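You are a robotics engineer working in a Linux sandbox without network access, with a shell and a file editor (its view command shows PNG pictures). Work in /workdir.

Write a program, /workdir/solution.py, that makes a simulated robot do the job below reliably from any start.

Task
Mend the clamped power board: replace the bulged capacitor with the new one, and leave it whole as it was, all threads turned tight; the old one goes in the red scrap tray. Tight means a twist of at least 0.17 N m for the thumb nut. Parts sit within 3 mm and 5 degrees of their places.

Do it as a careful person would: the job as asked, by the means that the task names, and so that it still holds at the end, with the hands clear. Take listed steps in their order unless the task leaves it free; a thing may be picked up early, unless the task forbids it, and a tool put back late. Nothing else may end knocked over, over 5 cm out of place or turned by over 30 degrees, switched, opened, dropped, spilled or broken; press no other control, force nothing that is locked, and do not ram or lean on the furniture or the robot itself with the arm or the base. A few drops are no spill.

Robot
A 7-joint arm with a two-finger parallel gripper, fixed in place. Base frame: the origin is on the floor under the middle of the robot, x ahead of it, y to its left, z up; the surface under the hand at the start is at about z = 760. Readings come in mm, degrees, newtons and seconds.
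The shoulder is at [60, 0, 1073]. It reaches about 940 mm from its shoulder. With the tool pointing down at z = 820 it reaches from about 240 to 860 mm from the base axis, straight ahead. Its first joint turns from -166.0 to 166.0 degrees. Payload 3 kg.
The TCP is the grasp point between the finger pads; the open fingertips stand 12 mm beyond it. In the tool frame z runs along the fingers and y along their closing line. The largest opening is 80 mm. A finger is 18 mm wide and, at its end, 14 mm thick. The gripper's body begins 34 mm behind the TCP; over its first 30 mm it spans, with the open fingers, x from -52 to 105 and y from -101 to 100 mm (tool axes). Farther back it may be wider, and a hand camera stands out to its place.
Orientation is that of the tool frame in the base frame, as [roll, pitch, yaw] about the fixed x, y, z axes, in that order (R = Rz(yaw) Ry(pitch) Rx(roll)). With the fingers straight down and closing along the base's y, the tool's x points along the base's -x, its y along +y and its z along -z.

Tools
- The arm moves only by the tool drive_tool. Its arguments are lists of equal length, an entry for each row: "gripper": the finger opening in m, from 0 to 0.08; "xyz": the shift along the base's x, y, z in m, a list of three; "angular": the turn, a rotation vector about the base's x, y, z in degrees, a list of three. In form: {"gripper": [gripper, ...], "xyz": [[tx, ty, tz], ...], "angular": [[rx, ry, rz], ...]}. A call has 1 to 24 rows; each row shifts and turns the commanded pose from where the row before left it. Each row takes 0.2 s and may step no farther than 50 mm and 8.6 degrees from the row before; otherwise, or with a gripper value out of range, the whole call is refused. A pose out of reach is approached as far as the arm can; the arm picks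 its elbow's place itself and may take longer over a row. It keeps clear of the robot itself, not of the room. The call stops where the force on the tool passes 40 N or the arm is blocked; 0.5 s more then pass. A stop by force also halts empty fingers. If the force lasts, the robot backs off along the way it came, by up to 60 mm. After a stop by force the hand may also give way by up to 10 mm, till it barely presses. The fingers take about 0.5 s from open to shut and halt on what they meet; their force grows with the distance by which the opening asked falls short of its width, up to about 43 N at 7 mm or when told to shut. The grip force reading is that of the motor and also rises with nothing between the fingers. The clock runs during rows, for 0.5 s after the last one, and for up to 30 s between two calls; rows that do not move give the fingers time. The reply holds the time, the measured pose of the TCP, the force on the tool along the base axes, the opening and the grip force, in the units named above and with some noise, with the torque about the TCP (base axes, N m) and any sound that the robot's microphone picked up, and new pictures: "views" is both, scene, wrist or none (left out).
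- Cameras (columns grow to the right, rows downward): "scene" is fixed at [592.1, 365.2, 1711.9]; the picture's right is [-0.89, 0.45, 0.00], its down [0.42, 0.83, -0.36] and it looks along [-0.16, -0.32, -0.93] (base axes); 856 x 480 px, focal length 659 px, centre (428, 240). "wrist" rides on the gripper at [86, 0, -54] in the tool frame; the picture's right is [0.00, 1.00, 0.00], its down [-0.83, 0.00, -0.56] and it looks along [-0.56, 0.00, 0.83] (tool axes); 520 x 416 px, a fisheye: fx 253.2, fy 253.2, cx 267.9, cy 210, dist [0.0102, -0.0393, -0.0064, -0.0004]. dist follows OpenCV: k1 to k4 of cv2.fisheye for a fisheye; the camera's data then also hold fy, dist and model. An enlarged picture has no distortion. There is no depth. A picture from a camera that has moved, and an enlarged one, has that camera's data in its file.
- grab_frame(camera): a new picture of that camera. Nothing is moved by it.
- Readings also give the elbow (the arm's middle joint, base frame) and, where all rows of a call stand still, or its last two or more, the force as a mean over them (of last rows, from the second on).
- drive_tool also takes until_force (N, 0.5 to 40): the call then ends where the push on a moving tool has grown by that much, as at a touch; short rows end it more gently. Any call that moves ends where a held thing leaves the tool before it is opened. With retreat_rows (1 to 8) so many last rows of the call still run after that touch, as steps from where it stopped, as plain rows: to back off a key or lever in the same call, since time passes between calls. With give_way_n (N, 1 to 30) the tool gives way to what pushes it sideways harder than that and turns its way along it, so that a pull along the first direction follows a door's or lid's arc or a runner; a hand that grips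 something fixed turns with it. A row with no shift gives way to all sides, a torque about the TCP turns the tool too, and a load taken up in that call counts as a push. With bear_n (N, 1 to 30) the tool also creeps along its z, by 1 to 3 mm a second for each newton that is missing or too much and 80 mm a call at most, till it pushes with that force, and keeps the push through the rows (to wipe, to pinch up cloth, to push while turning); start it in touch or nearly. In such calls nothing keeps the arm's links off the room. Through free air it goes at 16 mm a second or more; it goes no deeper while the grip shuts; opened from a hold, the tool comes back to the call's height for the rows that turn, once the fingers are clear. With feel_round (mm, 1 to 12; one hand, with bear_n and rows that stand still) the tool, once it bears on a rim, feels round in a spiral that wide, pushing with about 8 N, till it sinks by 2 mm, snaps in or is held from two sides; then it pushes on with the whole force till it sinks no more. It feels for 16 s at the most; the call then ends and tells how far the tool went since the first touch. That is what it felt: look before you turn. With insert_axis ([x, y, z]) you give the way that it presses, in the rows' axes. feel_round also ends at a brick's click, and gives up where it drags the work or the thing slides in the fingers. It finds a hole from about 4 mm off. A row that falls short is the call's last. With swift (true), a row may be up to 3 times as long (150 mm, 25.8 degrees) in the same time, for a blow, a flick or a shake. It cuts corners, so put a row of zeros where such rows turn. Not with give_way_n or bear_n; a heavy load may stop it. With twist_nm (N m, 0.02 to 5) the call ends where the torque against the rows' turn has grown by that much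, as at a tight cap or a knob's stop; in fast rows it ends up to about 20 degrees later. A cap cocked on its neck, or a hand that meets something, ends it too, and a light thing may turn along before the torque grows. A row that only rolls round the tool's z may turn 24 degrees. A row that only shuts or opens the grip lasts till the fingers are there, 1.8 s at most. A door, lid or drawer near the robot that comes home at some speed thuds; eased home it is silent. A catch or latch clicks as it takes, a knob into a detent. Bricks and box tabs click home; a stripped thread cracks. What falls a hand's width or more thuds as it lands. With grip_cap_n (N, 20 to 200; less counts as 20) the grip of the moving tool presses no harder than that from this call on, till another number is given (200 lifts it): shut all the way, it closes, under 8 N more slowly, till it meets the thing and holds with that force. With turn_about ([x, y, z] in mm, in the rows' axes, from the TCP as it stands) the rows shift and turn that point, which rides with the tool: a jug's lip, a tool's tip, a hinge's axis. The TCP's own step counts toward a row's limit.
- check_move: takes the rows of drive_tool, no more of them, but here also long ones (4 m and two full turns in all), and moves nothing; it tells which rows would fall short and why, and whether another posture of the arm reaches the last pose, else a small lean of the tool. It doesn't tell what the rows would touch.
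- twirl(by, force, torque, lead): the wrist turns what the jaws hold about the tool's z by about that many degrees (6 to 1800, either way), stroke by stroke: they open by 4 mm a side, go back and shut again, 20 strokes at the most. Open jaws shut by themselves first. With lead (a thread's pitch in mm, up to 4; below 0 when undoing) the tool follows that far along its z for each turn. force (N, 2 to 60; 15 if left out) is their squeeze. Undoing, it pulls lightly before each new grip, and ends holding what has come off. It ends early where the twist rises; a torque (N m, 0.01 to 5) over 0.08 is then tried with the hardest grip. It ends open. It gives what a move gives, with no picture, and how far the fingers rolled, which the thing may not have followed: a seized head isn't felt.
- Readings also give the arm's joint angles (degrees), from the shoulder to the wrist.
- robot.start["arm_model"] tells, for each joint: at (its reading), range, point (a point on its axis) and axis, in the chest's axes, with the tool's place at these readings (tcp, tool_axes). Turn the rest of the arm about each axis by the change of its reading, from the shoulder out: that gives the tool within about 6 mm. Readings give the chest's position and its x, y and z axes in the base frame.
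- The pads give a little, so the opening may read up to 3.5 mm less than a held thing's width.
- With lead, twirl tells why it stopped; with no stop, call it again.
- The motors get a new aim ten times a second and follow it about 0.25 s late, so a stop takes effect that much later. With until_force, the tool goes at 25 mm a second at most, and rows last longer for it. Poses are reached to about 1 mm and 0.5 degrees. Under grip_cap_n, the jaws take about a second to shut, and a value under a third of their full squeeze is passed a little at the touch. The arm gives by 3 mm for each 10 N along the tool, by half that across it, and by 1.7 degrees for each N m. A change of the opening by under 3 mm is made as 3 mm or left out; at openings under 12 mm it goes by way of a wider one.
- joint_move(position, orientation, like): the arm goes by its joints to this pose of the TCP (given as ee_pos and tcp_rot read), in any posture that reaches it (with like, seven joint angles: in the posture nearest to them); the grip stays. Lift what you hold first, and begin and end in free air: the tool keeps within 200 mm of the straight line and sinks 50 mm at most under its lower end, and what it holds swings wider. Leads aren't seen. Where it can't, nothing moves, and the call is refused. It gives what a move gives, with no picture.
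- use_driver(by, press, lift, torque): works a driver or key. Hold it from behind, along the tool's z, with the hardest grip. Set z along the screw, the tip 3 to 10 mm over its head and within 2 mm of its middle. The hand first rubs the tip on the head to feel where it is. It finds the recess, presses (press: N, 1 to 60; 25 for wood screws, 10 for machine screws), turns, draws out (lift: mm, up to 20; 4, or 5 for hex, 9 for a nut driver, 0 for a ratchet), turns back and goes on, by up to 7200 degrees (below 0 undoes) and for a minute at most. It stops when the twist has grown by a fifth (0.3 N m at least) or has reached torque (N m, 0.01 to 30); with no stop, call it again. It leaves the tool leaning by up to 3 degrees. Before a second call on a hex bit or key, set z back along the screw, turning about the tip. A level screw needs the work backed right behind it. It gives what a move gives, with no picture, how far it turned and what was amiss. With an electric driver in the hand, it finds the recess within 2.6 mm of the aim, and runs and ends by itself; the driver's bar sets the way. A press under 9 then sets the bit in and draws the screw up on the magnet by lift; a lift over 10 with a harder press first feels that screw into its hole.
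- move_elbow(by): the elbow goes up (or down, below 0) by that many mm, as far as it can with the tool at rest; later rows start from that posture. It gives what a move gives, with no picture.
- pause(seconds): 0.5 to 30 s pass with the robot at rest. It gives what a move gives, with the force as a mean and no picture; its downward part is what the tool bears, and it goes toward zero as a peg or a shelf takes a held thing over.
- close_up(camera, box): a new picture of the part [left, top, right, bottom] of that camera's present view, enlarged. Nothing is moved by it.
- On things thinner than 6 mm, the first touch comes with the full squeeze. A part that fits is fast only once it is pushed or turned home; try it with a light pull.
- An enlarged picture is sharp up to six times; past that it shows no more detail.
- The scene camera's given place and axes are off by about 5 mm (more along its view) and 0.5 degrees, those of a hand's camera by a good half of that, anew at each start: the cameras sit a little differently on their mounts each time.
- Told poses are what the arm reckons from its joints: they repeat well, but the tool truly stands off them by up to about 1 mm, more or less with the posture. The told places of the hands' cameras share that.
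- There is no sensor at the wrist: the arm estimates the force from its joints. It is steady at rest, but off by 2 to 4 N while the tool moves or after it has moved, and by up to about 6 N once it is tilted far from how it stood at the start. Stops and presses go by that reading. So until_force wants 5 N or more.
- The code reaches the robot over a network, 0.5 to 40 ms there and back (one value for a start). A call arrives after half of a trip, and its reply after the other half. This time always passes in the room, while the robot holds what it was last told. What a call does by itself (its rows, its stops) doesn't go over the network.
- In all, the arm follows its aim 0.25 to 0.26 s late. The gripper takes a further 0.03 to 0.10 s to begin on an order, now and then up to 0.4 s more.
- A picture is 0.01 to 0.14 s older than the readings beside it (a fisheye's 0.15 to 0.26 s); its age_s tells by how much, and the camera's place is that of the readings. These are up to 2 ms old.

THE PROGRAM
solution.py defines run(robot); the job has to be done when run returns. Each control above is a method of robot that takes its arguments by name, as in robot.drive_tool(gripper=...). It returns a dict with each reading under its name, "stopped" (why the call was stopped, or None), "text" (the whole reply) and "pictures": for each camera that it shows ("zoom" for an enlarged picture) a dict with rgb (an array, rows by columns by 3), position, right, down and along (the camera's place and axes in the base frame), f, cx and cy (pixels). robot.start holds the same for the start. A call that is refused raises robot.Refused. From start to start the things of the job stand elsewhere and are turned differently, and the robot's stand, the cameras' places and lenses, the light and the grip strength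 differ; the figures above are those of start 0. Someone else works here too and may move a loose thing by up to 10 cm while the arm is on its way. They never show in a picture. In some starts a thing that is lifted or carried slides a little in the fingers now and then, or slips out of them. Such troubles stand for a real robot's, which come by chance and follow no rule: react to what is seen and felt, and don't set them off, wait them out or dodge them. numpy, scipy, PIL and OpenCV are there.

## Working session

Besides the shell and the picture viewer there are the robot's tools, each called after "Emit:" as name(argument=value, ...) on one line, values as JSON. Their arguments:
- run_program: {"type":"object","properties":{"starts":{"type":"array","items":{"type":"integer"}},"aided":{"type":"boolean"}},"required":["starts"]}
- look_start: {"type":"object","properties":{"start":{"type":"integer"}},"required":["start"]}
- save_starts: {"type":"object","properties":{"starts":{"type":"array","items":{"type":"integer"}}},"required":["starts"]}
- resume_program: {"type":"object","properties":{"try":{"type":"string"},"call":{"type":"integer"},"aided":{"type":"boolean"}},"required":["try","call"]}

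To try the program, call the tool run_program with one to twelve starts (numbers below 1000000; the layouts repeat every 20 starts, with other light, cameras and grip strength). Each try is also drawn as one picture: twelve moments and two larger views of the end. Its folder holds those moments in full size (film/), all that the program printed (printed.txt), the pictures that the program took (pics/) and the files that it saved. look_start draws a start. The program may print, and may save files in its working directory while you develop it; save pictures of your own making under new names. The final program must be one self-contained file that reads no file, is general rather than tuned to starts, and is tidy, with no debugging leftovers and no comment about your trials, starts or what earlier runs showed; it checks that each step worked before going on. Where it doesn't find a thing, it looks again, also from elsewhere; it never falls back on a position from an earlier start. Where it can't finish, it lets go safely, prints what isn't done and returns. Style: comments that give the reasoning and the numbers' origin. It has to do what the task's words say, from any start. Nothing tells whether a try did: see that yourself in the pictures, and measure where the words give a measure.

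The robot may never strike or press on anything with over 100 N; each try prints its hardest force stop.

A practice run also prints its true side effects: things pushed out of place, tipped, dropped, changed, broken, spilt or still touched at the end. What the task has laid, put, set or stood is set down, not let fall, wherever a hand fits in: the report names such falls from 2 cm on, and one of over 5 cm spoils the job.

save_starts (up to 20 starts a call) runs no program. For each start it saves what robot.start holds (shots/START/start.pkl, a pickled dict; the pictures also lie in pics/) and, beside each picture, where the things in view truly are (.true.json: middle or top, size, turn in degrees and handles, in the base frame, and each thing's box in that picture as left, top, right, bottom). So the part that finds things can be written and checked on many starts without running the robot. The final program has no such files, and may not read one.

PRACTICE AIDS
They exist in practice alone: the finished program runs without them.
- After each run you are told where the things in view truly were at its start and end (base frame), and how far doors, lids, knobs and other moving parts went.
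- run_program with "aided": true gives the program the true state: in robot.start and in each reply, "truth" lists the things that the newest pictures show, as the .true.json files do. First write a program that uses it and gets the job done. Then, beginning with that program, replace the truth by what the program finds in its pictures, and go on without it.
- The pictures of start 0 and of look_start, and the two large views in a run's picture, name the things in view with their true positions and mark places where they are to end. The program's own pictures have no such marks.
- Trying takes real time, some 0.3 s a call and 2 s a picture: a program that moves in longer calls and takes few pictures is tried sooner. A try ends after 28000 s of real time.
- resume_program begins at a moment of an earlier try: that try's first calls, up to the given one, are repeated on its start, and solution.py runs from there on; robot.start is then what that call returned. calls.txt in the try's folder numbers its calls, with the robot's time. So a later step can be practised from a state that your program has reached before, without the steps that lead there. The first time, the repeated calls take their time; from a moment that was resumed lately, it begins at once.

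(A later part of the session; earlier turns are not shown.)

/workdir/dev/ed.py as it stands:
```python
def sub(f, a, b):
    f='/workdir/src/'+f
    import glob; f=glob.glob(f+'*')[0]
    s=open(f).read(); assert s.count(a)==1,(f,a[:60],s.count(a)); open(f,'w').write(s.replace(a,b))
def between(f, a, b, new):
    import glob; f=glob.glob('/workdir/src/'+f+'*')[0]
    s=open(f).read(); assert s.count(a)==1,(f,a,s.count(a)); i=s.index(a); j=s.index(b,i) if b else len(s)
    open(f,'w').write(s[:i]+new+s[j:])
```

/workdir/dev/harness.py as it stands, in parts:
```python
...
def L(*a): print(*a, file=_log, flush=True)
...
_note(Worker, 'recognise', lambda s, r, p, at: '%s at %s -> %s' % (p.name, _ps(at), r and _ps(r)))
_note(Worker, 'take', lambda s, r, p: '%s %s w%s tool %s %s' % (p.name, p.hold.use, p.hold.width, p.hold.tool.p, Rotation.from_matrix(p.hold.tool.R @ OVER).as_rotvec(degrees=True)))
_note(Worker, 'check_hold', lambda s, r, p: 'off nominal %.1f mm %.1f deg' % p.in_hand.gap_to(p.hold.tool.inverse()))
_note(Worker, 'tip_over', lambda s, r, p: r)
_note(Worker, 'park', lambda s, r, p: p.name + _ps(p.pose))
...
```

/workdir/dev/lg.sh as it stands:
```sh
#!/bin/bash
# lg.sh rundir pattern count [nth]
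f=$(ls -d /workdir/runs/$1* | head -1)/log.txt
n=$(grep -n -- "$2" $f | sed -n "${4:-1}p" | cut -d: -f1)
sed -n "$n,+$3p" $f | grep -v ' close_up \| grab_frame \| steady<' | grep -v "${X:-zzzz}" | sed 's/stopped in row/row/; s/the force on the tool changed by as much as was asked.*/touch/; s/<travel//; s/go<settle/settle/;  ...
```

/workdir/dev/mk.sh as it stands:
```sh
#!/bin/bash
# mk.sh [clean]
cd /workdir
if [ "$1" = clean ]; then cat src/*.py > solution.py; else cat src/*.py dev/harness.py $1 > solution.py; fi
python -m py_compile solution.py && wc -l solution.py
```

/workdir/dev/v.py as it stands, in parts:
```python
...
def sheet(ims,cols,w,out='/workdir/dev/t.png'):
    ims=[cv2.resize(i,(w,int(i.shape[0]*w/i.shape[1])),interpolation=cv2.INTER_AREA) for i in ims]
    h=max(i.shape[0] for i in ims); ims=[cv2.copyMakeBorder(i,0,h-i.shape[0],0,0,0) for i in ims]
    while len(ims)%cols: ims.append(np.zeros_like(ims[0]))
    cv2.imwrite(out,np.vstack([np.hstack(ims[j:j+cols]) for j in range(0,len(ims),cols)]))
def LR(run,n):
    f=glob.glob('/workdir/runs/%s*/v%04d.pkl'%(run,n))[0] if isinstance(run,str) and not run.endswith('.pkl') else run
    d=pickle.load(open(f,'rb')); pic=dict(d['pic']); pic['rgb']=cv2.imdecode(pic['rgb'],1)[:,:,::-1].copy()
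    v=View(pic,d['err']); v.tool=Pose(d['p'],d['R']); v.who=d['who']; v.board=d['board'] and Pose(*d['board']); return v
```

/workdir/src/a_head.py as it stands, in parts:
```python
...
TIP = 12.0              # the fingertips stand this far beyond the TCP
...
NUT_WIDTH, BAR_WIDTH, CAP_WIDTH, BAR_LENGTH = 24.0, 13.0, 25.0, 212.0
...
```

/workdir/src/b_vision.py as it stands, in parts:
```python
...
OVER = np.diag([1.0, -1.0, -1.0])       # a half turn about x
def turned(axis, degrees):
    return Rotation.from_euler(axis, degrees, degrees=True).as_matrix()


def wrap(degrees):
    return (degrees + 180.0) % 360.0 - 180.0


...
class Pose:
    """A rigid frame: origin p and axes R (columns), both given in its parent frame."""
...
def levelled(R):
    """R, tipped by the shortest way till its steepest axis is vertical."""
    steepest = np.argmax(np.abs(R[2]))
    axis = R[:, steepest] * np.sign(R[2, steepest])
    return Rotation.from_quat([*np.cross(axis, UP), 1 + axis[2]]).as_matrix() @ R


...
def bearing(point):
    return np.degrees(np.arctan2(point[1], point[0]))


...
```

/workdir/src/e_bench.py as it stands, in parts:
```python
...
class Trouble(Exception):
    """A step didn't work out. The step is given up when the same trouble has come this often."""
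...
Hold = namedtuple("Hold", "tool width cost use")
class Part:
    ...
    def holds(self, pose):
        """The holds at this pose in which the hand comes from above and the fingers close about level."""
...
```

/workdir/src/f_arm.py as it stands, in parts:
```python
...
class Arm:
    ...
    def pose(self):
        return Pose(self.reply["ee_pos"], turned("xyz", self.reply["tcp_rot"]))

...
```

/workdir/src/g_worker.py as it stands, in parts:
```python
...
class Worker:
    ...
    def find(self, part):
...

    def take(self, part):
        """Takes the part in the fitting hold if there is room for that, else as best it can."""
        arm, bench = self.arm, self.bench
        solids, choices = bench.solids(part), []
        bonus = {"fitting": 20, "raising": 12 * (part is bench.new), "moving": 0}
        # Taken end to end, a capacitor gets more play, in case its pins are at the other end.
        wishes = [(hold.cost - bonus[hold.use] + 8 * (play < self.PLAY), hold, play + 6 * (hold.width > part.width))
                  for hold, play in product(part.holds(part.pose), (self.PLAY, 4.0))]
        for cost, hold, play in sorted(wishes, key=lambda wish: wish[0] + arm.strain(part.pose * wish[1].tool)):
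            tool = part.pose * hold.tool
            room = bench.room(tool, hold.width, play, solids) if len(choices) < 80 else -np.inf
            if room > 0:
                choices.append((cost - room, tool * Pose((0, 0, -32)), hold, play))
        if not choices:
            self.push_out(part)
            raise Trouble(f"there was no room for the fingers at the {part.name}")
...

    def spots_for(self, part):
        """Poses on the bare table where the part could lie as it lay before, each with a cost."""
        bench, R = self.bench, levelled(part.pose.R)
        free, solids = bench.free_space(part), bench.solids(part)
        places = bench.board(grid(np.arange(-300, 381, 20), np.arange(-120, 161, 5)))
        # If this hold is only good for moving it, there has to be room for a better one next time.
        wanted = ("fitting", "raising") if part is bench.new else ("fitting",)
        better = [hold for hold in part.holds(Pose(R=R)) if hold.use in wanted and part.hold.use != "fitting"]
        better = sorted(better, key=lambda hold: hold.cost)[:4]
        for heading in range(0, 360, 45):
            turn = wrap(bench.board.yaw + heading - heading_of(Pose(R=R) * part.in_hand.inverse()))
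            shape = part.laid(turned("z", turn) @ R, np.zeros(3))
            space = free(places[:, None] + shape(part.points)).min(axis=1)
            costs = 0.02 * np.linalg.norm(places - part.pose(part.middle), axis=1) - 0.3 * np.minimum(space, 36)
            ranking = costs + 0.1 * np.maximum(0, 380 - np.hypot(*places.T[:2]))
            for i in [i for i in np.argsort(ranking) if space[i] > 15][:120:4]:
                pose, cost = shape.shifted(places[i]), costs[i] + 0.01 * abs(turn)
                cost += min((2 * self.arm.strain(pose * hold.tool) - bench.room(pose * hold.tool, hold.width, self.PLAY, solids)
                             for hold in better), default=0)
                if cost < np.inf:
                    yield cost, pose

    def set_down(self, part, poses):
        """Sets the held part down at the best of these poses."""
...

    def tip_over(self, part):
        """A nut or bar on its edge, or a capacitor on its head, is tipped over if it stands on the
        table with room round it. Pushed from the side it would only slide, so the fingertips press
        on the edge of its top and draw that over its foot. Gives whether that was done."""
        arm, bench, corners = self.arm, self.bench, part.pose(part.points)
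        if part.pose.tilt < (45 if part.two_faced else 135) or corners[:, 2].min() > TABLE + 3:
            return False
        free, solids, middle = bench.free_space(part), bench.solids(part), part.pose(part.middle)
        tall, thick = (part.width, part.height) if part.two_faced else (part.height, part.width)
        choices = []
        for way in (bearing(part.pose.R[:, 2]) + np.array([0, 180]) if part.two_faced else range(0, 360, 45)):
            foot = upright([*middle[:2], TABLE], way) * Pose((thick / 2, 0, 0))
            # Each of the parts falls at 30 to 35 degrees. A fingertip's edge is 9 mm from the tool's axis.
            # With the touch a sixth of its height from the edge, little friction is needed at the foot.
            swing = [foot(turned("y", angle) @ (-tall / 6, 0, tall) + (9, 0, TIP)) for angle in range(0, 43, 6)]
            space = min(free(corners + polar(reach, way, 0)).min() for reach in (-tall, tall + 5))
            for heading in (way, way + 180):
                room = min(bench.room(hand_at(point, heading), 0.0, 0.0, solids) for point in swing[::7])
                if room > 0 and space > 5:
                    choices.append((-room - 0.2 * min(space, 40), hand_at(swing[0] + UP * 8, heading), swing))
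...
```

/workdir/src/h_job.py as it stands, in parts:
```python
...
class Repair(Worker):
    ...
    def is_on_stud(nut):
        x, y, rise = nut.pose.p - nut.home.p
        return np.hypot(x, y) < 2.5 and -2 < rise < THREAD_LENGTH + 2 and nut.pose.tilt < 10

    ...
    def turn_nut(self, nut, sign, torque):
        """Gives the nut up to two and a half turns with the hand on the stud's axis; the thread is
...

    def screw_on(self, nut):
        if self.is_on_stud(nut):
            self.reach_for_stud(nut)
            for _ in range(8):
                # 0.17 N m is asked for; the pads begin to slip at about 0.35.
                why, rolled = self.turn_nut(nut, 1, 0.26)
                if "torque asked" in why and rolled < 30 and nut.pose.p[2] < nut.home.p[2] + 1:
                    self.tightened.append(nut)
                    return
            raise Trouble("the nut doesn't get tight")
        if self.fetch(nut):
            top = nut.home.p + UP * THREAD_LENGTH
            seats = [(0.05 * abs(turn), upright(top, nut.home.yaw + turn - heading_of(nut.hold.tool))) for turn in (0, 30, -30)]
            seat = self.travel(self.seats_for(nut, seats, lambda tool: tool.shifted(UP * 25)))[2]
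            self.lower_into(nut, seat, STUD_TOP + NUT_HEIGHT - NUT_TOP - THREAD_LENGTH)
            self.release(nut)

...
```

```bash
cd /workdir; f=runs/058_start1058/log.txt; n=$(grep -n "doesn't get tight" $f | head -1 | cut -d: -f1); sed -n "1,${n}p" $f | grep "twirl\|FIT  nut\|STEP" | tail -26 | sed 's/twirl<turn_nut<screw_on//; s/ hand .*\] 0\./ 0./' | cut -c1-290; tail -1 $f
```

```text
      FIT  nut_shape [402] (94.3 -0.4 87.9|-90.0 r0.0 p0.0) d [0.23 0.08 0.01] 0.97 {'foot': 1.0, 'hole': 1.0, 'rim': 0.98, 'side': 0.75}
406 t1069  (94.4 0.1 89.1|-89.8 r0.0 p-0.3) F [0.1, 2.0, -1.0] w 34.8 0.0 q7 [9.3, 9.3, 12.6, 146.5, -5.1, 24.8, -18.7] E-11 g252 {'fingers rolled': 1.0} the twist at the wrist rose to the torque asked for
      FIT  nut_shape [408] (93.8 -0.5 88.3|-90.0 r0.0 p0.0) d [-0.14 -0.23  0.31] 0.96 {'foot': 1.0, 'hole': 1.0, 'rim': 0.96, 'side': 0.75}
      FIT  nut_shape [413] (94.1 -0.3 88.3|-90.0 r-0.0 p0.3) d [-0.03  0.27  0.08] 0.93 {'foot': 1.0, 'hole': 1.0, 'rim': 0.87, 'side': 0.92}
==== STEP thumb nut screw_on after call 413
      FIT  nut_shape [423] (61.4 -112.1 14.6|-90.0 r-0.1 p0.0) d [-0.19 -0.1   0.26] 0.91 {'foot': 0.62, 'hole': 1.0, 'rim': 1.0, 'side': 0.83}
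      FIT  nut_shape [428] (61.2 -112.7 14.3|-90.0 r-0.1 p0.0) d [-0.5  -0.28 -0.29] 0.88 {'foot': 0.46, 'hole': 1.0, 'rim': 1.0, 'side': 0.83}
      FIT  nut_shape [439] (-94.9 -0.1 118.6|-90.0 r-0.0 p0.2) d [-0.04  0.38 -0.22] 0.91 {'foot': 0.96, 'hole': 1.0, 'rim': 0.94, 'side': 0.42}
      FIT  nut_shape [442] (-93.3 0.5 109.1|-90.0 r-0.0 p0.3) d [0.49 0.29 0.16] 0.92 {'foot': 0.96, 'hole': 1.0, 'rim': 0.92, 'side': 0.58}
      FIT  nut_shape [451] (-94.2 -0.8 88.5|-90.0 r0.2 p0.2) d [ 1.39  1.48 -2.66] 0.98 {'foot': 0.96, 'hole': 1.0, 'rim': 0.98, 'side': 1.0}
458 t1185  (-93.9 -1.1 88.7|-89.9 r-0.5 p-0.0) F [-1.9, 1.5, -1.3] w 34.8 0.1 q7 [26.0, 5.2, 20.3, 153.1, -3.5, 22.1, 4.5] E-10 g258 {'fingers rolled': 900.0} 
      FIT  nut_shape [460] (-94.5 -0.5 88.0|-90.0 r0.0 p0.0) d [-2.27 -2.16  2.01] 0.96 {'foot': 1.0, 'hole': 1.0, 'rim': 0.92, 'side': 0.92}
463 t1249  (-93.8 -0.8 88.7|-90.2 r-0.5 p0.2) F [0.5, 4.2, 0.1] w 34.8 0.1 q7 [24.1, 5.3, 22.1, 153.1, -4.0, 21.8, 5.2] E-11 g258 {'fingers rolled': 900.0} 
      FIT  nut_shape [465] (-94.6 -0.6 88.1|-90.0 r0.0 p0.0) d [-2.67 -2.97  2.53] 0.93 {'foot': 0.96, 'hole': 1.0, 'rim': 0.92, 'side': 0.75}
467 t1312  (-93.9 -1.1 87.9|-90.3 r-0.0 p0.8) F [0.1, 3.6, 2.4] w 35.0 0.1 q7 [23.9, 5.3, 22.2, 153.5, -5.6, 20.9, 6.7] E-11 g260 {'fingers rolled': 900.0} 
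      FIT  nut_shape [469] (-94.2 -0.7 88.1|-90.0 r0.0 p0.0) d [-3.2  -3.27  2.56] 0.95 {'foot': 0.96, 'hole': 1.0, 'rim': 0.98, 'side': 0.67}
473 t1378  (-94.1 -0.5 89.6|-90.7 r0.3 p1.1) F [0.4, 3.3, -0.1] w 34.8 0.1 q7 [24.2, 5.0, 22.1, 153.6, -6.2, 20.8, 7.8] E-10 g261 {'fingers rolled': 900.0} 
      FIT  nut_shape [475] (-94.6 0.0 88.2|-90.0 r0.0 p0.0) d [-3.16 -3.08  2.54] 0.93 {'foot': 1.0, 'hole': 1.0, 'rim': 0.87, 'side': 0.92}
479 t1443  (-94.1 -1.3 88.6|-91.1 r-0.0 p1.0) F [0.0, 0.4, -0.8] w 34.8 0.1 q7 [24.0, 5.1, 22.2, 153.7, -5.6, 20.7, 7.5] E-11 g261 {'fingers rolled': 900.0} 
      FIT  nut_shape [481] (-94.3 -0.7 88.0|-90.0 r0.0 p0.0) d [-2.79 -2.6   2.35] 0.98 {'foot': 1.0, 'hole': 1.0, 'rim': 0.98, 'side': 0.92}
484 t1507  (-93.7 -0.2 86.9|-91.2 r0.1 p0.3) F [-1.0, 3.0, -0.9] w 35.0 0.1 q7 [24.2, 5.7, 22.0, 153.0, -6.2, 21.5, 8.0] E-12 g257 {'fingers rolled': 900.0} 
      FIT  nut_shape [486] (-94.2 0.2 88.1|-90.0 r0.0 p0.0) d [-3.24 -3.14  2.59] 0.91 {'foot': 0.92, 'hole': 1.0, 'rim': 0.88, 'side': 0.75}
488 t1571  (-94.3 -1.3 88.3|-91.9 r0.1 p0.1) F [1.1, 4.8, -0.1] w 34.8 0.0 q7 [24.0, 5.3, 22.2, 153.1, -5.6, 21.9, 8.3] E-11 g258 {'fingers rolled': 900.0} 
      FIT  nut_shape [490] (-94.6 -0.8 88.1|-90.0 r0.0 p0.0) d [-2.9  -2.59  2.46] 0.94 {'foot': 1.0, 'hole': 1.0, 'rim': 0.9, 'side': 0.83}
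492 t1634  (-94.1 -1.1 88.2|-92.0 r-0.3 p-0.0) F [-0.7, 1.0, -0.9] w 34.8 0.1 q7 [23.8, 5.4, 22.4, 153.1, -4.7, 22.0, 7.6] E-12 g258 {'fingers rolled': 900.0} 
      FIT  nut_shape [494] (-94.3 -0.7 88.2|-90.0 r0.0 p0.0) d [-3.34 -3.11  2.62] 0.95 {'foot': 1.0, 'hole': 1.0, 'rim': 0.92, 'side': 0.83}
mount [ 1.26 -3.47  3.52 -0.12 -0.1   0.05] board (array([410.63, 241.12, 760.31]), np.float64(-45.067063199762494)) spot (-160.0 -95.0 8.0|0.0 r0.0 p0.0) cpu 131.936633673
```

```bash
cd /workdir; f=runs/058_start1058/log.txt; sed -n "1,640p" $f | grep "TROUBLE\|TRUTH thumb\|STEP\|>> find thumb\|>> park thumb" | awk '!(/TRUTH/ && seen[$0]++)' | grep -v "TRUTH thumb nut(-\?94 -\?0 \(8\|9\)" | cut -c1-120 | head -60; X="FIT" W=160 dev/lg.sh 058_start1058 "^442 " 16
```

```text
      TRUTH thumb nut(344 307 841|-45 t0)
      TRUTH thumb nut(477 174 841|-45 t0)
==== STEP thumb nut take_off after call 48
      TRUTH thumb nut(94 -1 92|30 t0)
      TRUTH thumb nut(94 -0 115|30 t0)
      TRUTH thumb nut(198 10 105|-46 t0)
      TRUTH thumb nut(199 10 105|-46 t0)
      TRUTH thumb nut(199 10 28|-47 t0)
      TRUTH thumb nut(198 10 7|-47 t0)
    >> park thumb nut(199.3 10.5 14.4|45.0 r-0.0 p-0.1) cpu 3.7
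    >> find thumb nut (198.7 11.0 14.1|-90.0 r0.2 p0.2) mid [198.77  11.07   7.1 ] cpu 0.7
==== STEP thumb nut take_off after call 85
      TRUTH thumb nut(-94 -1 84|179 t0)
      TRUTH thumb nut(-94 -1 86|0 t0)
      TRUTH thumb nut(-94 -1 93|50 t0)
      TRUTH thumb nut(-94 -1 115|50 t0)
      TRUTH thumb nut(-16 -78 107|-164 t0)
      TRUTH thumb nut(-21 -69 7|-122 t180)
!!! TROUBLE the thumb nut slipped out of the fingers
    >> find thumb nut (-20.9 -68.8 14.2|-90.0 r0.3 p-0.4) mid [-20.88 -68.84   7.23] cpu 7.0
      TRUTH thumb nut(61 -113 7|-110 t180)
!!! TROUBLE the thumb nut isn't where it was a moment ago
    >> find thumb nut (61.5 -111.9 14.3|-90.0 r-0.2 p-0.3) mid [  61.43 -111.94    7.3 ] cpu 29.5
==== STEP bar take_off after call 184
==== STEP bulged capacitor scrap after call 211
==== STEP new capacitor plug_in after call 255
==== STEP bar lay_bar after call 304
==== STEP thumb nut screw_on after call 350
    >> find thumb nut (198.7 10.9 14.4|-90.0 r0.2 p0.3) mid [198.71  10.95   7.37] cpu 0.3
      TRUTH thumb nut(199 11 7|-47 t0)
      TRUTH thumb nut(200 10 29|-47 t0)
      TRUTH thumb nut(200 10 107|-47 t0)
      TRUTH thumb nut(92 0 111|-91 t0)
      TRUTH thumb nut(93 -0 112|-92 t0)
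      TRUTH thumb nut(94 -0 102|-92 t0)
    >> find thumb nut (94.0 -0.1 94.1|-90.0 r0.0 p0.2) mid [94.03 -0.04 87.09] cpu 0.2
    >> find thumb nut (94.1 -0.3 88.3|-90.0 r-0.0 p0.3) mid [94.13 -0.22 81.34] cpu 0.3
==== STEP thumb nut screw_on after call 413
    >> find thumb nut (61.4 -112.1 14.6|-90.0 r-0.1 p0.0) mid [  61.38 -112.11    7.56] cpu 0.2
      TRUTH thumb nut(61 -113 7|-111 t180)
      TRUTH thumb nut(61 -114 30|-111 t180)
      TRUTH thumb nut(61 -113 29|-111 t180)
      TRUTH thumb nut(61 -113 107|-111 t180)
      TRUTH thumb nut(-94 0 112|-111 t180)
      TRUTH thumb nut(-93 0 102|-111 t180)
      TRUTH thumb nut(-94 -1 93|-111 t179)
      TRUTH thumb nut(-94 -1 84|-111 t179)
      TRUTH thumb nut(-94 -1 81|-111 t180)
    >> find thumb nut (-94.2 -0.8 88.5|-90.0 r0.2 p0.2) mid [-94.22  -0.78  81.54] cpu 0.3
      TRUTH thumb nut(-94 -1 81|68 t180)
      TRUTH thumb nut(-94 -1 81|-113 t180)
      TRUTH thumb nut(-94 -1 81|67 t180)
      TRUTH thumb nut(-94 -1 81|66 t180)
      TRUTH thumb nut(-94 -1 81|-114 t180)
      TRUTH thumb nut(-94 -1 81|-115 t180)
!!! TROUBLE the nut doesn't get tight
    >> find thumb nut (-94.4 -0.6 88.2|-90.0 r-0.0 p0.3) mid [-94.35  -0.53  81.23] cpu 0.3
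      TRUTH thumb nut(-94 -1 81|63 t180)
      TRUTH thumb nut(-94 -1 81|-122 t180)
    >> check_hold off nominal 0.7 mm 0.2 deg cpu 0.1
443 t1110 settle<lower_into<screw_on (-93.8 -0.6 100.4|-89.9 r0.2 p-0.1) F [-0.9, 0.2, -0.3] w 21.6 43.6 q7 3.7 E-3 g260  
      TRUTH thumb nut(-94 -1 93|-111 t179)
444 t1112 feel<lower_into<screw_on (-93.9 -0.4 91.6|-89.9 r0.2 p-0.1) F [-0.4, 2.0, 0.3] w 21.6 43.2 q7 4.4 E-5 g258  
      TRUTH thumb nut(-94 -1 84|-111 t179)
445 t1113 grip<release<screw_on (-93.9 -0.6 91.7|-89.9 r-0.0 p-0.4) F [-0.6, 2.3, 0.1] w 26.4 0.1 q7 3.9 E-5 g257  
      TRUTH thumb nut(-94 -1 81|-111 t180)
446 t1114 grip<release<screw_on (-93.8 -0.5 91.8|-90.0 r-0.0 p-0.4) F [-0.7, 2.3, 0.1] w 32.6 0.0 q7 3.9 E-5 g257  
447 t1115 shift<release<screw_on (-94.1 -0.9 121.5|-90.0 r0.0 p-0.3) F [-1.4, 3.0, -2.9] w 32.6 0.0 q7 2.1 E+0 g265  
449 t1117 go<view_from<face<is_still_at<find (-94.3 0.5 138.5|-89.9 r-0.0 p-0.2) F [-0.6, 2.3, -0.8] w 59.4 0.0 q7 1.3 E+4 g269  
    >> find thumb nut (-94.2 -0.8 88.5|-90.0 r0.2 p0.2) mid [-94.22  -0.78  81.54] cpu 0.3
453 t1119 go<reach_for_stud<screw_on (-94.6 -0.3 111.9|-89.9 r0.0 p0.2) F [0.2, 2.5, 1.3] w 37.4 0.0 q7 2.5 E-1 g263  
```

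```bash
cd /workdir; for f in runs/0[3-5]*/log.txt; do c=$(grep -c "TRUTH thumb nut(.* t1[5-8][0-9])" $f); s=$(grep -c "TROUBLE the thumb nut slipped" $f); if [ $s -gt 0 -o $c -gt 0 ]; then echo -n "$(basename $(dirname $f)):slips$s,flipped$c,stud$(grep -c "TRUTH thumb nut(-\?9[345] -\?[01] 8.|.* t1[5-8][0-9])" $f),rim$(grep -c "TRUTH thumb nut(.* t[89][0-9])" $f) "; fi; done; echo; cat src/c_shapes.py | sed -n '/^def nut_shape/,/^def /p'; cat > /tmp/t.py <<'E'
exec(open('/workdir/dev/v.py').read())
sheet([LR('058_start1058',n).data['rgb'][:,:,::-1] for n in (423,428,439,451,413)]+[LR('058_start1058',n).data['rgb'][:,:,::-1] for n in [int(x) for x in __import__('re').findall(r'FIT  nut_shape \[(\d+)\] \(19',open('/workdir/runs/058_start1058/log.txt').read())][:3]],4,380)
E
python /tmp/t.py
```

```text
036_start10:slips1,flipped0,stud0,rim0 036_start13:slips2,flipped0,stud0,rim1 037_start16:slips1,flipped0,stud0,rim0 037_start18:slips1,flipped0,stud0,rim0 037_start19:slips1,flipped0,stud0,rim0 047_start16:slips2,flipped0,stud0,rim0 047_start19:slips1,flipped0,stud0,rim0 050_start121:slips1,flipped0,stud0,rim0 050_start20:slips1,flipped0,stud0,rim0 050_start41:slips1,flipped0,stud0,rim0 050_start97:slips3,flipped0,stud0,rim0 051_start20:slips1,flipped0,stud0,rim0 051_start46:slips2,flipped0,stud0,rim0 051_start47:slips1,flipped0,stud0,rim0 051_start48:slips1,flipped0,stud0,rim0 056_start47:slips2,flipped0,stud0,rim0 056_start48:slips2,flipped0,stud0,rim0 057_start50:slips1,flipped0,stud0,rim0 058_start1058:slips1,flipped55,stud44,rim0 058_start1060:slips1,flipped0,stud0,rim0 
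def nut_shape(eye):
    if eye[2] < -NUT_HEIGHT / 2:
        return overturned(nut_shape, NUT_HEIGHT, eye)
    edges = barrel(eye, 11.9, 0, -NUT_HEIGHT, 6)
    if eye[2] > 0:
        edges += [arc("rim", 11.9, (0, 0, 0), 0, bearing(eye) + 180, 70, 28)]
    if faces(eye):
        edges += [arc("hole", 3.19, (0, 0, 0), 1, n=32)]
    return edges


def cap_end_shape(eye):
```

View /workdir/dev/t.png

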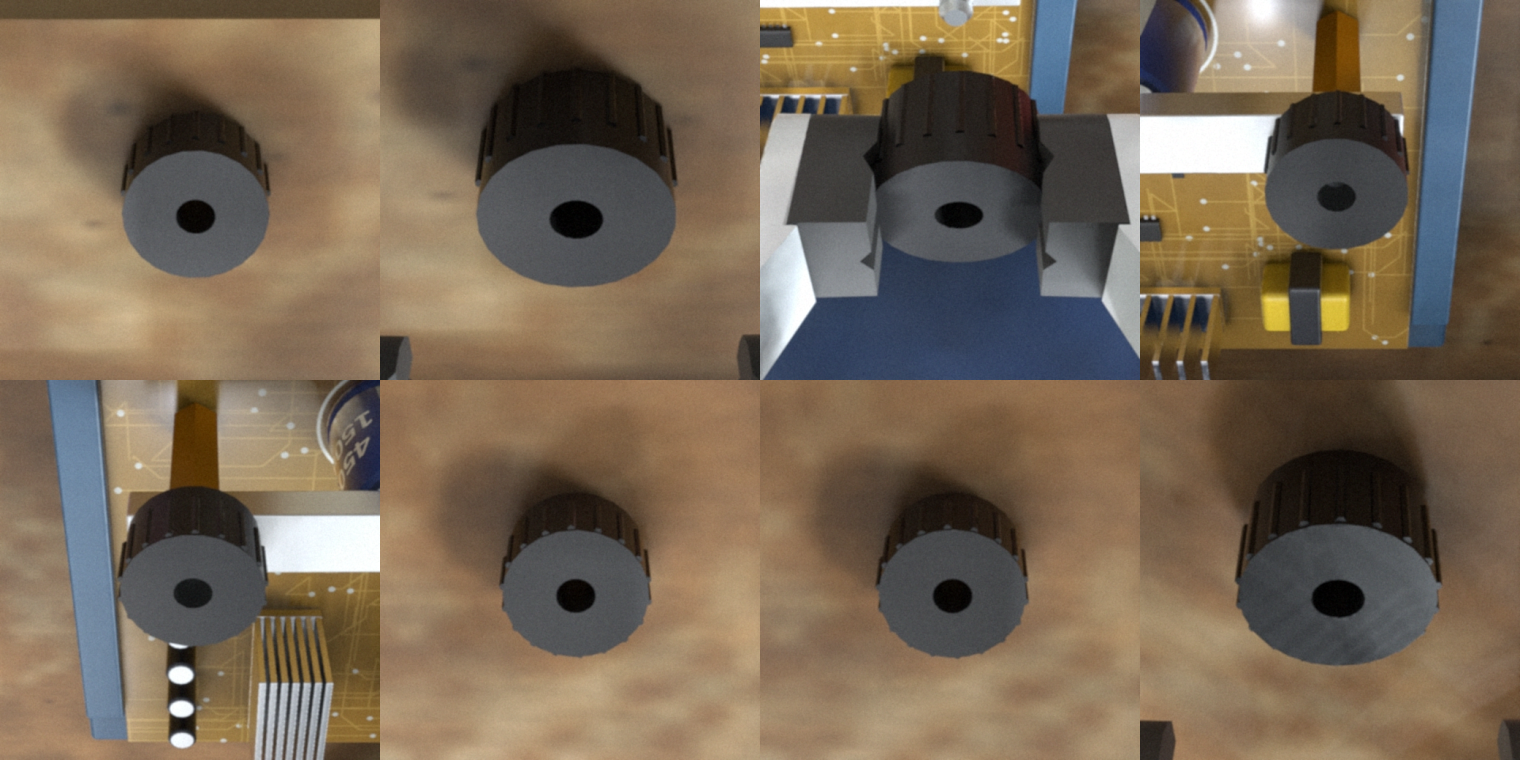

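```bash
cd /workdir; cat > /tmp/e.py <<'E'
exec(open('dev/ed.py').read())
sub('g_','''    def take(self, part):
        """Takes the part in the fitting hold if there is room for that, else as best it can."""
''','''    def take(self, part, holds=None):
        """Takes the part in the fitting hold if there is room for that, else as best it can."""
''')
sub('g_','product(part.holds(part.pose), (self.PLAY, 4.0))]','product(holds or part.holds(part.pose), (self.PLAY, 4.0))]')
sub('g_','''    def spots_for(self, part):
        """Poses on the bare table where the part could lie as it lay before, each with a cost."""
        bench, R = self.bench, levelled(part.pose.R)
''','''    def spots_for(self, part, like=None):
        """Poses on the bare table where the part could lie as it lay before, or like that pose, each with a cost."""
        bench, R = self.bench, levelled((like or part.pose).R)
''')
sub('g_','def tip_over(self, part):','def tip_over(self, part, toward=None):')
sub('g_','''        choices = []
        for way in (bearing(part.pose.R[:, 2]) + np.array([0, 180]) if part.two_faced else range(0, 360, 45)):
''','''        ways, choices = bearing(part.pose.R[:, 2]) + np.arange(0, 360, 180 if part.two_faced else 45), []
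        for way in ways if toward is None else ways[np.abs(wrap(ways - toward)) < 90]:
''')
sub('h_','''    def screw_on(self, nut):
''','''    def turn_over(self, nut):
        """Turns over a nut that sits on its stud upside down. Up there it can be taken with a lean of
        60 degrees. With a lean of 30 the other way it is then stood on its edge, and tipped on from there."""
        tools = [Pose(nut.middle, turned("yz", (-60, spin)) @ OVER) for spin in range(0, 360, 15)]
        self.take(nut, [Hold(tool * Pose((0, 0, nut.depth - TIP)), NUT_WIDTH, 0, "moving") for tool in tools])
        self.set_down(nut, self.spots_for(nut, like=Pose(R=turned("y", 30) @ OVER) * nut.in_hand))
        toward = bearing(nut.pose.R[:, 2])
        self.find(nut)
        self.tip_over(nut, toward)

    def screw_on(self, nut):
''')
sub('h_','''                why, rolled = self.turn_nut(nut, 1, 0.26)
''','''                was_down = nut.pose.p[2] < nut.home.p[2] + 1
                why, rolled = self.turn_nut(nut, 1, 0.26)
''')
sub('h_','''                    return
            raise Trouble("the nut doesn't get tight")
''','''                    return
                if was_down and rolled > 800:
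                    # Upside down, a nut slides over the thread and spins on the bar.
                    return self.turn_over(nut)
            raise Trouble("the nut doesn't get tight")
''')
E
python /tmp/e.py; cat > dev/x_flip.py <<'E'

# ---- practice only: turns a nut over once, so that it has to be turned back
_so0 = Repair.screw_on; _fl = set()
def _so(s, nut):
    if s.is_on_stud(nut) and id(nut) not in _fl:
        _fl.add(id(nut)); L('INJECT flip'); return s.turn_over(nut)
    return _so0(s, nut)
Repair.screw_on = _so
E
dev/mk.sh dev/x_flip.py
```

```text
1857 solution.py
```

Emit:
run_program(starts=[1058,1063], aided=true)

```text
start 1058: the program crashed; ended at 1055 s after 440 calls; force stops 0; side effects: rc nut0 is still touched; picture: runs/059_start1058/film.png
truly, at the start (base frame, mm): hold-down bar middle [410.0, 240.0, 830.0], turned -45.0 degrees; new capacitor middle [485.0, 66.0, 785.0], turned -59.0 degrees; thumb nut middle [344.0, 307.0, 841.0], turned -45.0 degrees; thumb nut middle [477.0, 174.0, 841.0], turned -45.0 degrees; bulged capacitor middle [410.0, 240.0, 806.0], turned -45.0 degrees; scrap top [265.0, 414.0, 764.0], turned -45.0 degrees; capacitor holder middle [485.0, 66.0, 768.0], turned -59.0 degrees; small drawer marked RESISTORS middle [590.0, 417.0, 967.0], slid to 0.0 (shut 0.0, open 110.0); small drawer marked FEET middle [511.0, 496.0, 967.0], slid to 0.0 (shut 0.0, open 110.0)
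truly, at the end (base frame, mm): hold-down bar middle [411.0, 240.0, 830.0], turned -45.0 degrees; new capacitor middle [410.0, 240.0, 806.0], turned -45.0 degrees; thumb nut middle [344.0, 307.0, 870.0], turned -44.0 degrees; thumb nut middle [477.0, 174.0, 841.0], turned -81.0 degrees; red scrap tray middle [265.0, 414.0, 775.0], turned -45.0 degrees; small parts cabinet middle [506.0, 491.0, 884.0], turned 135.0 degrees; small drawer marked FEET middle [511.0, 496.0, 967.0], slid to 0.0 (shut 0.0, open 110.0); small drawer marked RESISTORS middle [590.0, 417.0, 967.0], slid to 0.0 (shut 0.0, open 110.0); small drawer marked SALVAGE middle [431.0, 576.0, 967.0], slid to 0.0 (shut 0.0, open 110.0); capacitor holder middle [486.0, 66.0, 768.0], turned -59.0 degrees
truly, parts that move: small drawer marked RESISTORS slides from 0 (shut) to 110 (open) mm: 0 at the start, 0 to 0 on the way, 0 at the end; small drawer marked FEET slides from 0 (shut) to 110 (open) mm: 0 at the start, 0 to 0 on the way, 0 at the end; small drawer marked SALVAGE slides from 0 (shut) to 110 (open) mm: 0 at the start, 0 to 0 on the way, 0 at the end
Trying again: the thumb nut is stuck.
Traceback (most recent call last):
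  File "solution.py", line 1847, in run
    try: _run0(_Spy(robot))
         ~~~~~^^^^^^^^^^^^^
  File "solution.py", line 1732, in run
    repair.work_on(*steps[0][1:])
    ~~~~~~~~~~~~~~^^^^^^^^^^^^^^^
  File "solution.py", line 1843, in _work
    return _w0(s, part, *a)
  File "solution.py", line 1452, in work_on
    act(part)
    ~~~^^^^^^
  File "solution.py", line 1855, in _so
    _fl.add(id(nut)); L('INJECT flip'); return s.turn_over(nut)
                                               ~~~~~~~~~~~^^^^^
  File "solution.py", line 1640, in turn_over
    self.take(nut, [Hold(tool * Pose((0, 0, nut.depth - TIP)), NUT_WIDTH, 0, "moving") for tool in tools])
    ~~~~~~~~~^^^^^^^^^^^^^^^^^^^^^^^^^^^^^^^^^^^^^^^^^^^^^^^^^^^^^^^^^^^^^^^^^^^^^^^^^^^^^^^^^^^^^^^^^^^^^
  File "solution.py", line 1820, in _wrap
    t = _time.process_time(); r = f(s, *a, **k); L('    >>', name, text(s, r, *a), 'cpu %.1f' % (_time.process_time() - t)); return r
                                                                   ~~~~^^^^^^^^^^
TypeError: <lambda>() takes 3 positional arguments but 4 were given

start 1063: the program crashed; ended at 763 s after 340 calls; force stops 0; side effects: rc nut1 is still touched; picture: runs/059_start1063/film.png
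truly, at the start (base frame, mm): hold-down bar middle [481.0, 311.0, 830.0], turned -45.0 degrees; new capacitor middle [668.0, 221.0, 785.0], turned -57.0 degrees; thumb nut middle [414.0, 378.0, 841.0], turned -45.0 degrees; thumb nut middle [547.0, 245.0, 841.0], turned -45.0 degrees; bulged capacitor middle [481.0, 311.0, 806.0], turned -45.0 degrees; scrap top [336.0, 484.0, 764.0], turned -45.0 degrees
truly, at the end (base frame, mm): hold-down bar middle [481.0, 311.0, 830.0], turned -45.0 degrees; new capacitor middle [481.0, 311.0, 806.0], turned -45.0 degrees; thumb nut middle [313.0, 343.0, 767.0], turned 78.0 degrees; thumb nut middle [547.0, 245.0, 870.0], turned -122.0 degrees; bulged capacitor middle [319.0, 470.0, 776.0], turned -45.0 degrees; scrap top [336.0, 484.0, 764.0], turned -45.0 degrees; capacitor holder middle [668.0, 221.0, 768.0], turned -57.0 degrees; small parts cabinet middle [576.0, 562.0, 884.0], turned 135.0 degrees; red scrap tray middle [336.0, 484.0, 775.0], turned -45.0 degrees
Traceback (most recent call last):
  File "solution.py", line 1847, in run
    try: _run0(_Spy(robot))
         ~~~~~^^^^^^^^^^^^^
  File "solution.py", line 1732, in run
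    repair.work_on(*steps[0][1:])
    ~~~~~~~~~~~~~~^^^^^^^^^^^^^^^
  File "solution.py", line 1843, in _work
    return _w0(s, part, *a)
  File "solution.py", line 1452, in work_on
    act(part)
    ~~~^^^^^^
  File "solution.py", line 1855, in _so
    _fl.add(id(nut)); L('INJECT flip'); return s.turn_over(nut)
                                               ~~~~~~~~~~~^^^^^
  File "solution.py", line 1640, in turn_over
    self.take(nut, [Hold(tool * Pose((0, 0, nut.depth - TIP)), NUT_WIDTH, 0, "moving") for tool in tools])
    ~~~~~~~~~^^^^^^^^^^^^^^^^^^^^^^^^^^^^^^^^^^^^^^^^^^^^^^^^^^^^^^^^^^^^^^^^^^^^^^^^^^^^^^^^^^^^^^^^^^^^^
  File "solution.py", line 1820, in _wrap
    t = _time.process_time(); r = f(s, *a, **k); L('    >>', name, text(s, r, *a), 'cpu %.1f' % (_time.process_time() - t)); return r
                                                                   ~~~~^^^^^^^^^^
TypeError: <lambda>() takes 3 positional arguments but 4 were given
```

```bash
cd /workdir; sed -i "s/_note(Worker, 'take', lambda s, r, p:/_note(Worker, 'take', lambda s, r, p, *a:/; s/_note(Worker, 'tip_over', lambda s, r, p:/_note(Worker, 'tip_over', lambda s, r, p, *a:/" dev/harness.py; dev/mk.sh dev/x_flip.py
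```

```text
1857 solution.py
```

Emit:
run_program(starts=[1058,1063], aided=true)

```text
start 1058: the program ran to its end; ended at 1581 s after 613 calls; force stops 1, the hardest at 40 N; side effects: none; picture: runs/060_start1058/film.png
truly, at the start (base frame, mm): hold-down bar middle [410.0, 240.0, 830.0], turned -45.0 degrees; new capacitor middle [485.0, 66.0, 785.0], turned -59.0 degrees; thumb nut middle [344.0, 307.0, 841.0], turned -45.0 degrees; thumb nut middle [477.0, 174.0, 841.0], turned -45.0 degrees; bulged capacitor middle [410.0, 240.0, 806.0], turned -45.0 degrees; scrap top [265.0, 414.0, 764.0], turned -45.0 degrees; capacitor holder middle [485.0, 66.0, 768.0], turned -59.0 degrees; small drawer marked RESISTORS middle [590.0, 417.0, 967.0], slid to 0.0 (shut 0.0, open 110.0); small drawer marked FEET middle [511.0, 496.0, 967.0], slid to 0.0 (shut 0.0, open 110.0)
truly, at the end (base frame, mm): hold-down bar middle [410.0, 241.0, 830.0], turned -45.0 degrees; new capacitor middle [410.0, 240.0, 806.0], turned -45.0 degrees; thumb nut middle [344.0, 307.0, 841.0], turned -21.0 degrees; thumb nut middle [477.0, 174.0, 841.0], turned -173.0 degrees; bulged capacitor middle [246.0, 398.0, 776.0], turned -45.0 degrees; scrap top [265.0, 414.0, 764.0], turned -45.0 degrees; red scrap tray middle [265.0, 414.0, 775.0], turned -45.0 degrees; small drawer marked SALVAGE middle [431.0, 576.0, 967.0], slid to 0.0 (shut 0.0, open 110.0); small drawer marked FEET middle [511.0, 496.0, 967.0], slid to 0.0 (shut 0.0, open 110.0); small parts cabinet middle [506.0, 491.0, 884.0], turned 135.0 degrees; small drawer marked RESISTORS middle [590.0, 417.0, 967.0], slid to 0.0 (shut 0.0, open 110.0)
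truly, parts that move: small drawer marked RESISTORS slides from 0 (shut) to 110 (open) mm: 0 at the start, 0 to 0 on the way, 0 at the end; small drawer marked FEET slides from 0 (shut) to 110 (open) mm: 0 at the start, 0 to 0 on the way, 0 at the end; small drawer marked SALVAGE slides from 0 (shut) to 110 (open) mm: 0 at the start, 0 to 0 on the way, 0 at the end
Trying again: the thumb nut is stuck.
The board is mended.

start 1063: the program ran to its end; ended at 1822 s after 749 calls; force stops 0; side effects: none; picture: runs/060_start1063/film.png
truly, at the start (base frame, mm): hold-down bar middle [481.0, 311.0, 830.0], turned -45.0 degrees; new capacitor middle [668.0, 221.0, 785.0], turned -57.0 degrees; thumb nut middle [414.0, 378.0, 841.0], turned -45.0 degrees; thumb nut middle [547.0, 245.0, 841.0], turned -45.0 degrees; bulged capacitor middle [481.0, 311.0, 806.0], turned -45.0 degrees; scrap top [336.0, 484.0, 764.0], turned -45.0 degrees
truly, at the end (base frame, mm): hold-down bar middle [481.0, 312.0, 830.0], turned -45.0 degrees; new capacitor middle [481.0, 311.0, 806.0], turned -45.0 degrees; thumb nut middle [414.0, 378.0, 841.0], turned -179.0 degrees; thumb nut middle [547.0, 245.0, 841.0], turned -105.0 degrees; bulged capacitor middle [321.0, 472.0, 776.0], turned -45.0 degrees; scrap top [336.0, 484.0, 764.0], turned -45.0 degrees; red scrap tray middle [336.0, 484.0, 775.0], turned -45.0 degrees; small parts cabinet middle [576.0, 562.0, 884.0], turned 135.0 degrees
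Trying again: the thumb nut slipped out of the fingers.
The board is mended.
```

```bash
cd /workdir; for r in 1058 1063; do echo == $r; sed -n '/INJECT flip/,$p' runs/060_start$r/log.txt | grep "INJECT\|TROUBLE\|>> tip\|>> find\|>> take\|TRUTH thumb\|STEP\|passed" | awk '/TRUTH/{l=$0; next} {if(l) print l; l=""; print}' | sed 's/cpu.*//; s/ mid .*//; s/ tool .*\] \[/ [/' | cut -c1-110 | tr -s ' ' | paste -sd' ' | cut -c1-2600; done;  X="FIT" W=190 dev/lg.sh 060_start1058 "INJECT flip" 22 | tail -8
```

```text
== 1058
INJECT flip  TRUTH thumb nut(94 -0 87|-112 t0) !!! TROUBLE the thumb nut is stuck  >> find thumb nut (94.0 -0.4 94.2|-90.0 r-0.0 p0.2)  TRUTH thumb nut(94 -0 81|-128 t0)  >> find thumb nut (94.0 -0.3 88.0|-90.0 r0.1 p0.0) ==== STEP thumb nut _so after call 375  >> find thumb nut (0.1 -94.7 14.5|-90.0 r0.1 p0.2)  >> tip_over False   TRUTH thumb nut(-0 -95 29|-1 t0)  >> take thumb nut fitting w24.0 [0. 0. 0.]   TRUTH thumb nut(-94 -0 87|-1 t0)  >> find thumb nut (-94.1 -0.2 94.5|-90.0 r0.1 p0.2) INJECT flip  TRUTH thumb nut(-94 -0 110|-1 t0)  >> take thumb nut moving w24.0 [ 46.72 -46.72 80.93]   TRUTH thumb nut(199 25 11|-43 t90)  >> find thumb nut (203.9 30.6 11.8|tilt 90 z->46.7 x->46.7)  TRUTH thumb nut(203 29 7|-111 t180)  >> tip_over True   >> find thumb nut (202.8 29.5 13.9|-90.0 r0.1 p-0.6)  >> tip_over False   TRUTH thumb nut(203 29 30|-111 t180)  >> take thumb nut fitting w24.0 [ -0. -0. -120.]   TRUTH thumb nut(-94 -0 81|33 t180)  >> find thumb nut (-93.7 0.0 88.5|-90.0 r0.2 p0.1)  TRUTH thumb nut(-94 1 104|-145 t180)  >> take thumb nut moving w24.0 [ 54.32 -41.68 94.09]   TRUTH thumb nut(196 8 11|-52 t90)  >> find thumb nut (202.2 12.0 12.6|tilt 90 z->37.8 x->37.8)  TRUTH thumb nut(203 14 7|15 t0)  >> tip_over True   >> find thumb nut (204.0 14.2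 13.8|-90.0 r0.0 p0.0)  >> tip_over False   TRUTH thumb nut(204 14 30|15 t0)  >> take thumb nut fitting w24.0 [ 0. 0. -30.]   TRUTH thumb nut(-94 -0 87|45 t0)  >> find thumb nut (-94.2 -0.1 94.3|-90.0 r-0.1 p0.3)  TRUTH thumb nut(-94 -0 82|45 t0) 589 t1544 twirl<turn_nut<screw_on<_so (-93.4 -0.6 88.2|-70.4 r0.0 p-0.4) F [-1.7, 4.1, -2.1] w 23.5 7.8 q7 [22  TRUTH thumb nut(-94 -0 81|24 t0)  >> find thumb nut (-94.0 -0.2 88.2|-90.0 r0.1 p0.1) ==== STEP bulged capacitor scrap after call 602  >> find bulged capacitor (-227.1 11.7 14.8|tilt 94 z->89.5 x->-90.5)
== 1063
INJECT flip  TRUTH thumb nut(96 0 110|-74 t0)  >> take thumb nut moving w24.0 [-46.72 -46.72 -80.93]   TRUTH thumb nut(156 -76 13|150 t139) !!! TROUBLE the thumb nut slipped out of the fingers  TRUTH thumb nut(178 -81 7|97 t180)  >> find thumb nut (176.8 -80.2 14.0|-90.0 r-0.0 p0.4)  >> tip_over False   TRUTH thumb nut(178 -81 30|97 t180)  >> take thumb nut fitting w24.0 [0. 0. 0.]   TRUTH thumb nut(96 0 81|128 t180)  >> find thumb nut (93.9 0.0 88.5|-90.0 r-0.1 p-0.1)  TRUTH thumb nut(96 0 104|-53 t180)  >> take thumb nut moving w24.0 [-46.72 -46.72 -80.93]   TRUTH thumb nut(201 -13 11|3 t90)  >> find thumb nut (198.9 -5.9 11.9|tilt 90 z->92.9 x->92.9)  TRUTH thumb nut(201 -23 7|-20 t0)  >> tip_over True   >> find thumb nut (199.7 -22.2 14.1|-90.0 r-0.2 p0.8)  >> tip_over False   TRUTH thumb nut(200 -23 30|-19 t0)  >> take thumb nut fitting w24.0 [ 0. 0. 15.]   TRUTH thumb nut(95 -1 87|-34 t0)  >> find thumb nut (93.9 -0.4 94.1|-90.0 r-0.0 p-0.0)  TRUTH thumb nut(95 -1 81|-60 t0)  >> find thumb nut (94.1 -0.5 88.1|-90.0 r0.0 p-0.0) ==== STEP thumb nut _so after call 510  >> find thumb nut (-138.5 -94.7 14.5|-90.0 r0.0 p-0.0)  >> tip_over False   TRUTH thumb nut(-139 -95 29|99 t1)  >> take thumb nut fitting w24.0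 [0. 0. 0.]   TRUTH thumb nut(-93 -0 87|99 t0)  >> find thumb nut (-94.2 -0.5 94.6|-90.0 r0.1 p-0.0) INJECT flip  TRUTH thumb nut(-93 0 110|100 t0)  >> take thumb nut moving w24.0 [ 46.72 -46.72 80.93]   TRUTH thumb nut(-115 -96 11|41 t90)  >> find thumb nut (-112.3 -101.0 11.9|tilt 90 z->-49.1 x->-49.1)  TRUTH thumb nut(-112 -100 7|63 t180)  >> tip_over True   >> find thumb nut (-113.4 -99.5 14.0|-90.0 r-0.0 p0.7)  >> tip_over False   TRUTH thumb nut(-113 -101 29|67 t179)  >> take thumb nut fitting w24.0 [0. 0. 0.]   TRUTH thumb nut(-93 0 81|67 t180)  >> find thumb nut (-94.0 0.0 88.5|-90.0 r-0.1 p-0.0)  TRUTH thumb nut(-93 0 104|-113 t180)  >> take thumb nut moving w24.0 [ 46.72 -46.72 80.93]   TRUTH thumb nut(-161 -94 11|-135 t90)  >> find thumb nut (-156.9 -100.0 11.9|tilt 90 z->-45.2 x->-45.2)  TRUTH thumb nut(-150 -105 7|-113 t0)  >> tip_over True   >> find thumb nut (-151.7 -104.3 14.2|-90.0 r1.3 p-0.6)  >> tip_over False   TRUTH thumb nut(-151 -105 30|-112 t1)  >> take thumb nut fitting w24.0 [0. 0. 0.]   TRUTH thumb nut(-93 -0 87|-112 t0)  >> find thumb nut (-94.1 -0.3 94.0|-90.0 r-0.1 p-0.1)  TRUTH thumb nut(-93 -0 81|-134 t0)  >> find thumb nut (-94.0 -0.3 88.2|-90.0 r0.0 p-0.0) ==== STEP bulged capacitor scrap after call 738  >> find bulged capacitor (-227.1 16.7 14.5|tilt 93 z->90.0 x->-90.0)
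340 t810 grip<release<lift<take<turn_over<_so (99.1 0.1 91.3|180.0 r0.2 p-59.7) F [2.0, -0.3, 1.3] w 27.5 0.0 q7 23.2 E+9 g260  
341 t810 grip<release<lift<take<turn_over<_so (99.1 0.2 91.3|180.0 r0.2 p-59.7) F [1.8, -0.3, 1.3] w 32.6 0.0 q7 23.2 E+9 g260  
342 t812 shift<release<lift<take<turn_over<_so (125.2 0.4 107.1|180.0 r0.2 p-59.7) F [-0.3, 2.3, -0.1] w 32.6 0.1 q7 24.1 E+10 g280  
!!! TROUBLE the thumb nut is stuck
343 t814 shift<rise_to<stand_clear (125.0 0.0 329.3|179.9 r0.2 p-59.6) F [0.9, -0.9, 0.7] w 32.6 0.1 q7 40.0 E+3 g384  
344 t816 by_joints<unwind<stand_clear (-0.1 -29.8 329.4|-89.9 r0.0 p0.1) F [0.3, 1.1, -1.1] w 32.6 0.1 q7 -11.8 E+3 g401  
346 t818 go<view_from<face<is_still_at<find (93.6 -1.2 142.5|-89.9 r-0.1 p-0.1) F [1.0, 0.6, -0.3] w 59.4 0.0 q7 -22.6 E-0 g267  
    >> find thumb nut (94.0 -0.4 94.2|-90.0 r-0.0 p0.2) mid [94.01 -0.39 87.24] cpu 0.3
```

```bash
cd /workdir; for f in runs/0[3-6]*/log.txt; do s=$(grep -c "TROUBLE the bar slipped" $f); if [ $s -gt 0 ]; then echo -n "$(basename $(dirname $f)):$s,flip$(grep -c "TRUTH hold-down bar(.* t1[5-8][0-9])" $f),edge$(grep -c "TRUTH hold-down bar(.* t[89][0-9])" $f),$(grep "TRUTH hold-down bar" $f | tail -1 | sed 's/.*bar//') "; fi; done; echo; python - <<'E'
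import json
for t in json.load(open('/workdir/shots/40/pics/000_scene.true.json')) if False else []: pass
import glob
f=glob.glob('/workdir/shots/40/**/*scene*true.json',recursive=True)[0]
d=json.load(open(f)); d=d if isinstance(d,list) else list(d.values())[0]
for t in d:
    if any(w in t['name'] for w in('bar','nut','capac')): print({k:v for k,v in t.items() if k!='box'})
E
```

```text
035_start101:1,flip0,edge0,(0 0 70|0 t0) 036_start10:3,flip0,edge0,(-2 -0 70|-0 t0) 037_start18:1,flip0,edge0,(-1 -2 90|0 t0) 037_start19:1,flip0,edge0,(123 -85 4|0 t0) 037_start20:3,flip0,edge0,(101 -95 104|1 t0) 040_start19:1,flip0,edge0,(-2 0 70|0 t1) 040_start20:1,flip9,edge6,(-0 -1 70|0 t180) 047_start181:1,flip0,edge0,(0 0 70|0 t0) 047_start19:1,flip0,edge0,(-2 0 90|0 t0) 047_start217:1,flip0,edge0,(1 1 91|-0 t0) 047_start97:1,flip0,edge0,(0 5 70|-90 t2) 050_start121:1,flip0,edge0,(1 -2 90|-0 t0) 050_start17:1,flip0,edge0,(-1 2 70|0 t0) 050_start20:1,flip0,edge0,(-1 -0 91|0 t0) 050_start41:1,flip0,edge7,(-0 2 91|0 t0) 050_start97:1,flip16,edge0,(0 1 70|0 t180) 051_start20:2,flip0,edge0,(-0 -1 70|0 t0) 051_start44:1,flip0,edge0,(0 0 90|-0 t0) 051_start46:1,flip0,edge0,(0 1 70|-0 t0) 051_start47:1,flip0,edge0,(200 -107 4|-0 t0) 056_start47:1,flip0,edge0,(1 -0 91|0 t1) 057_start50:1,flip0,edge0,(-1 1 92|-0 t0) 058_start1062:1,flip0,edge0,(1 -0 91|-0 t0) Traceback (most recent call last):
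  File "<stdin>", line 6, in <module>
TypeError: 'float' object is not iterable
```

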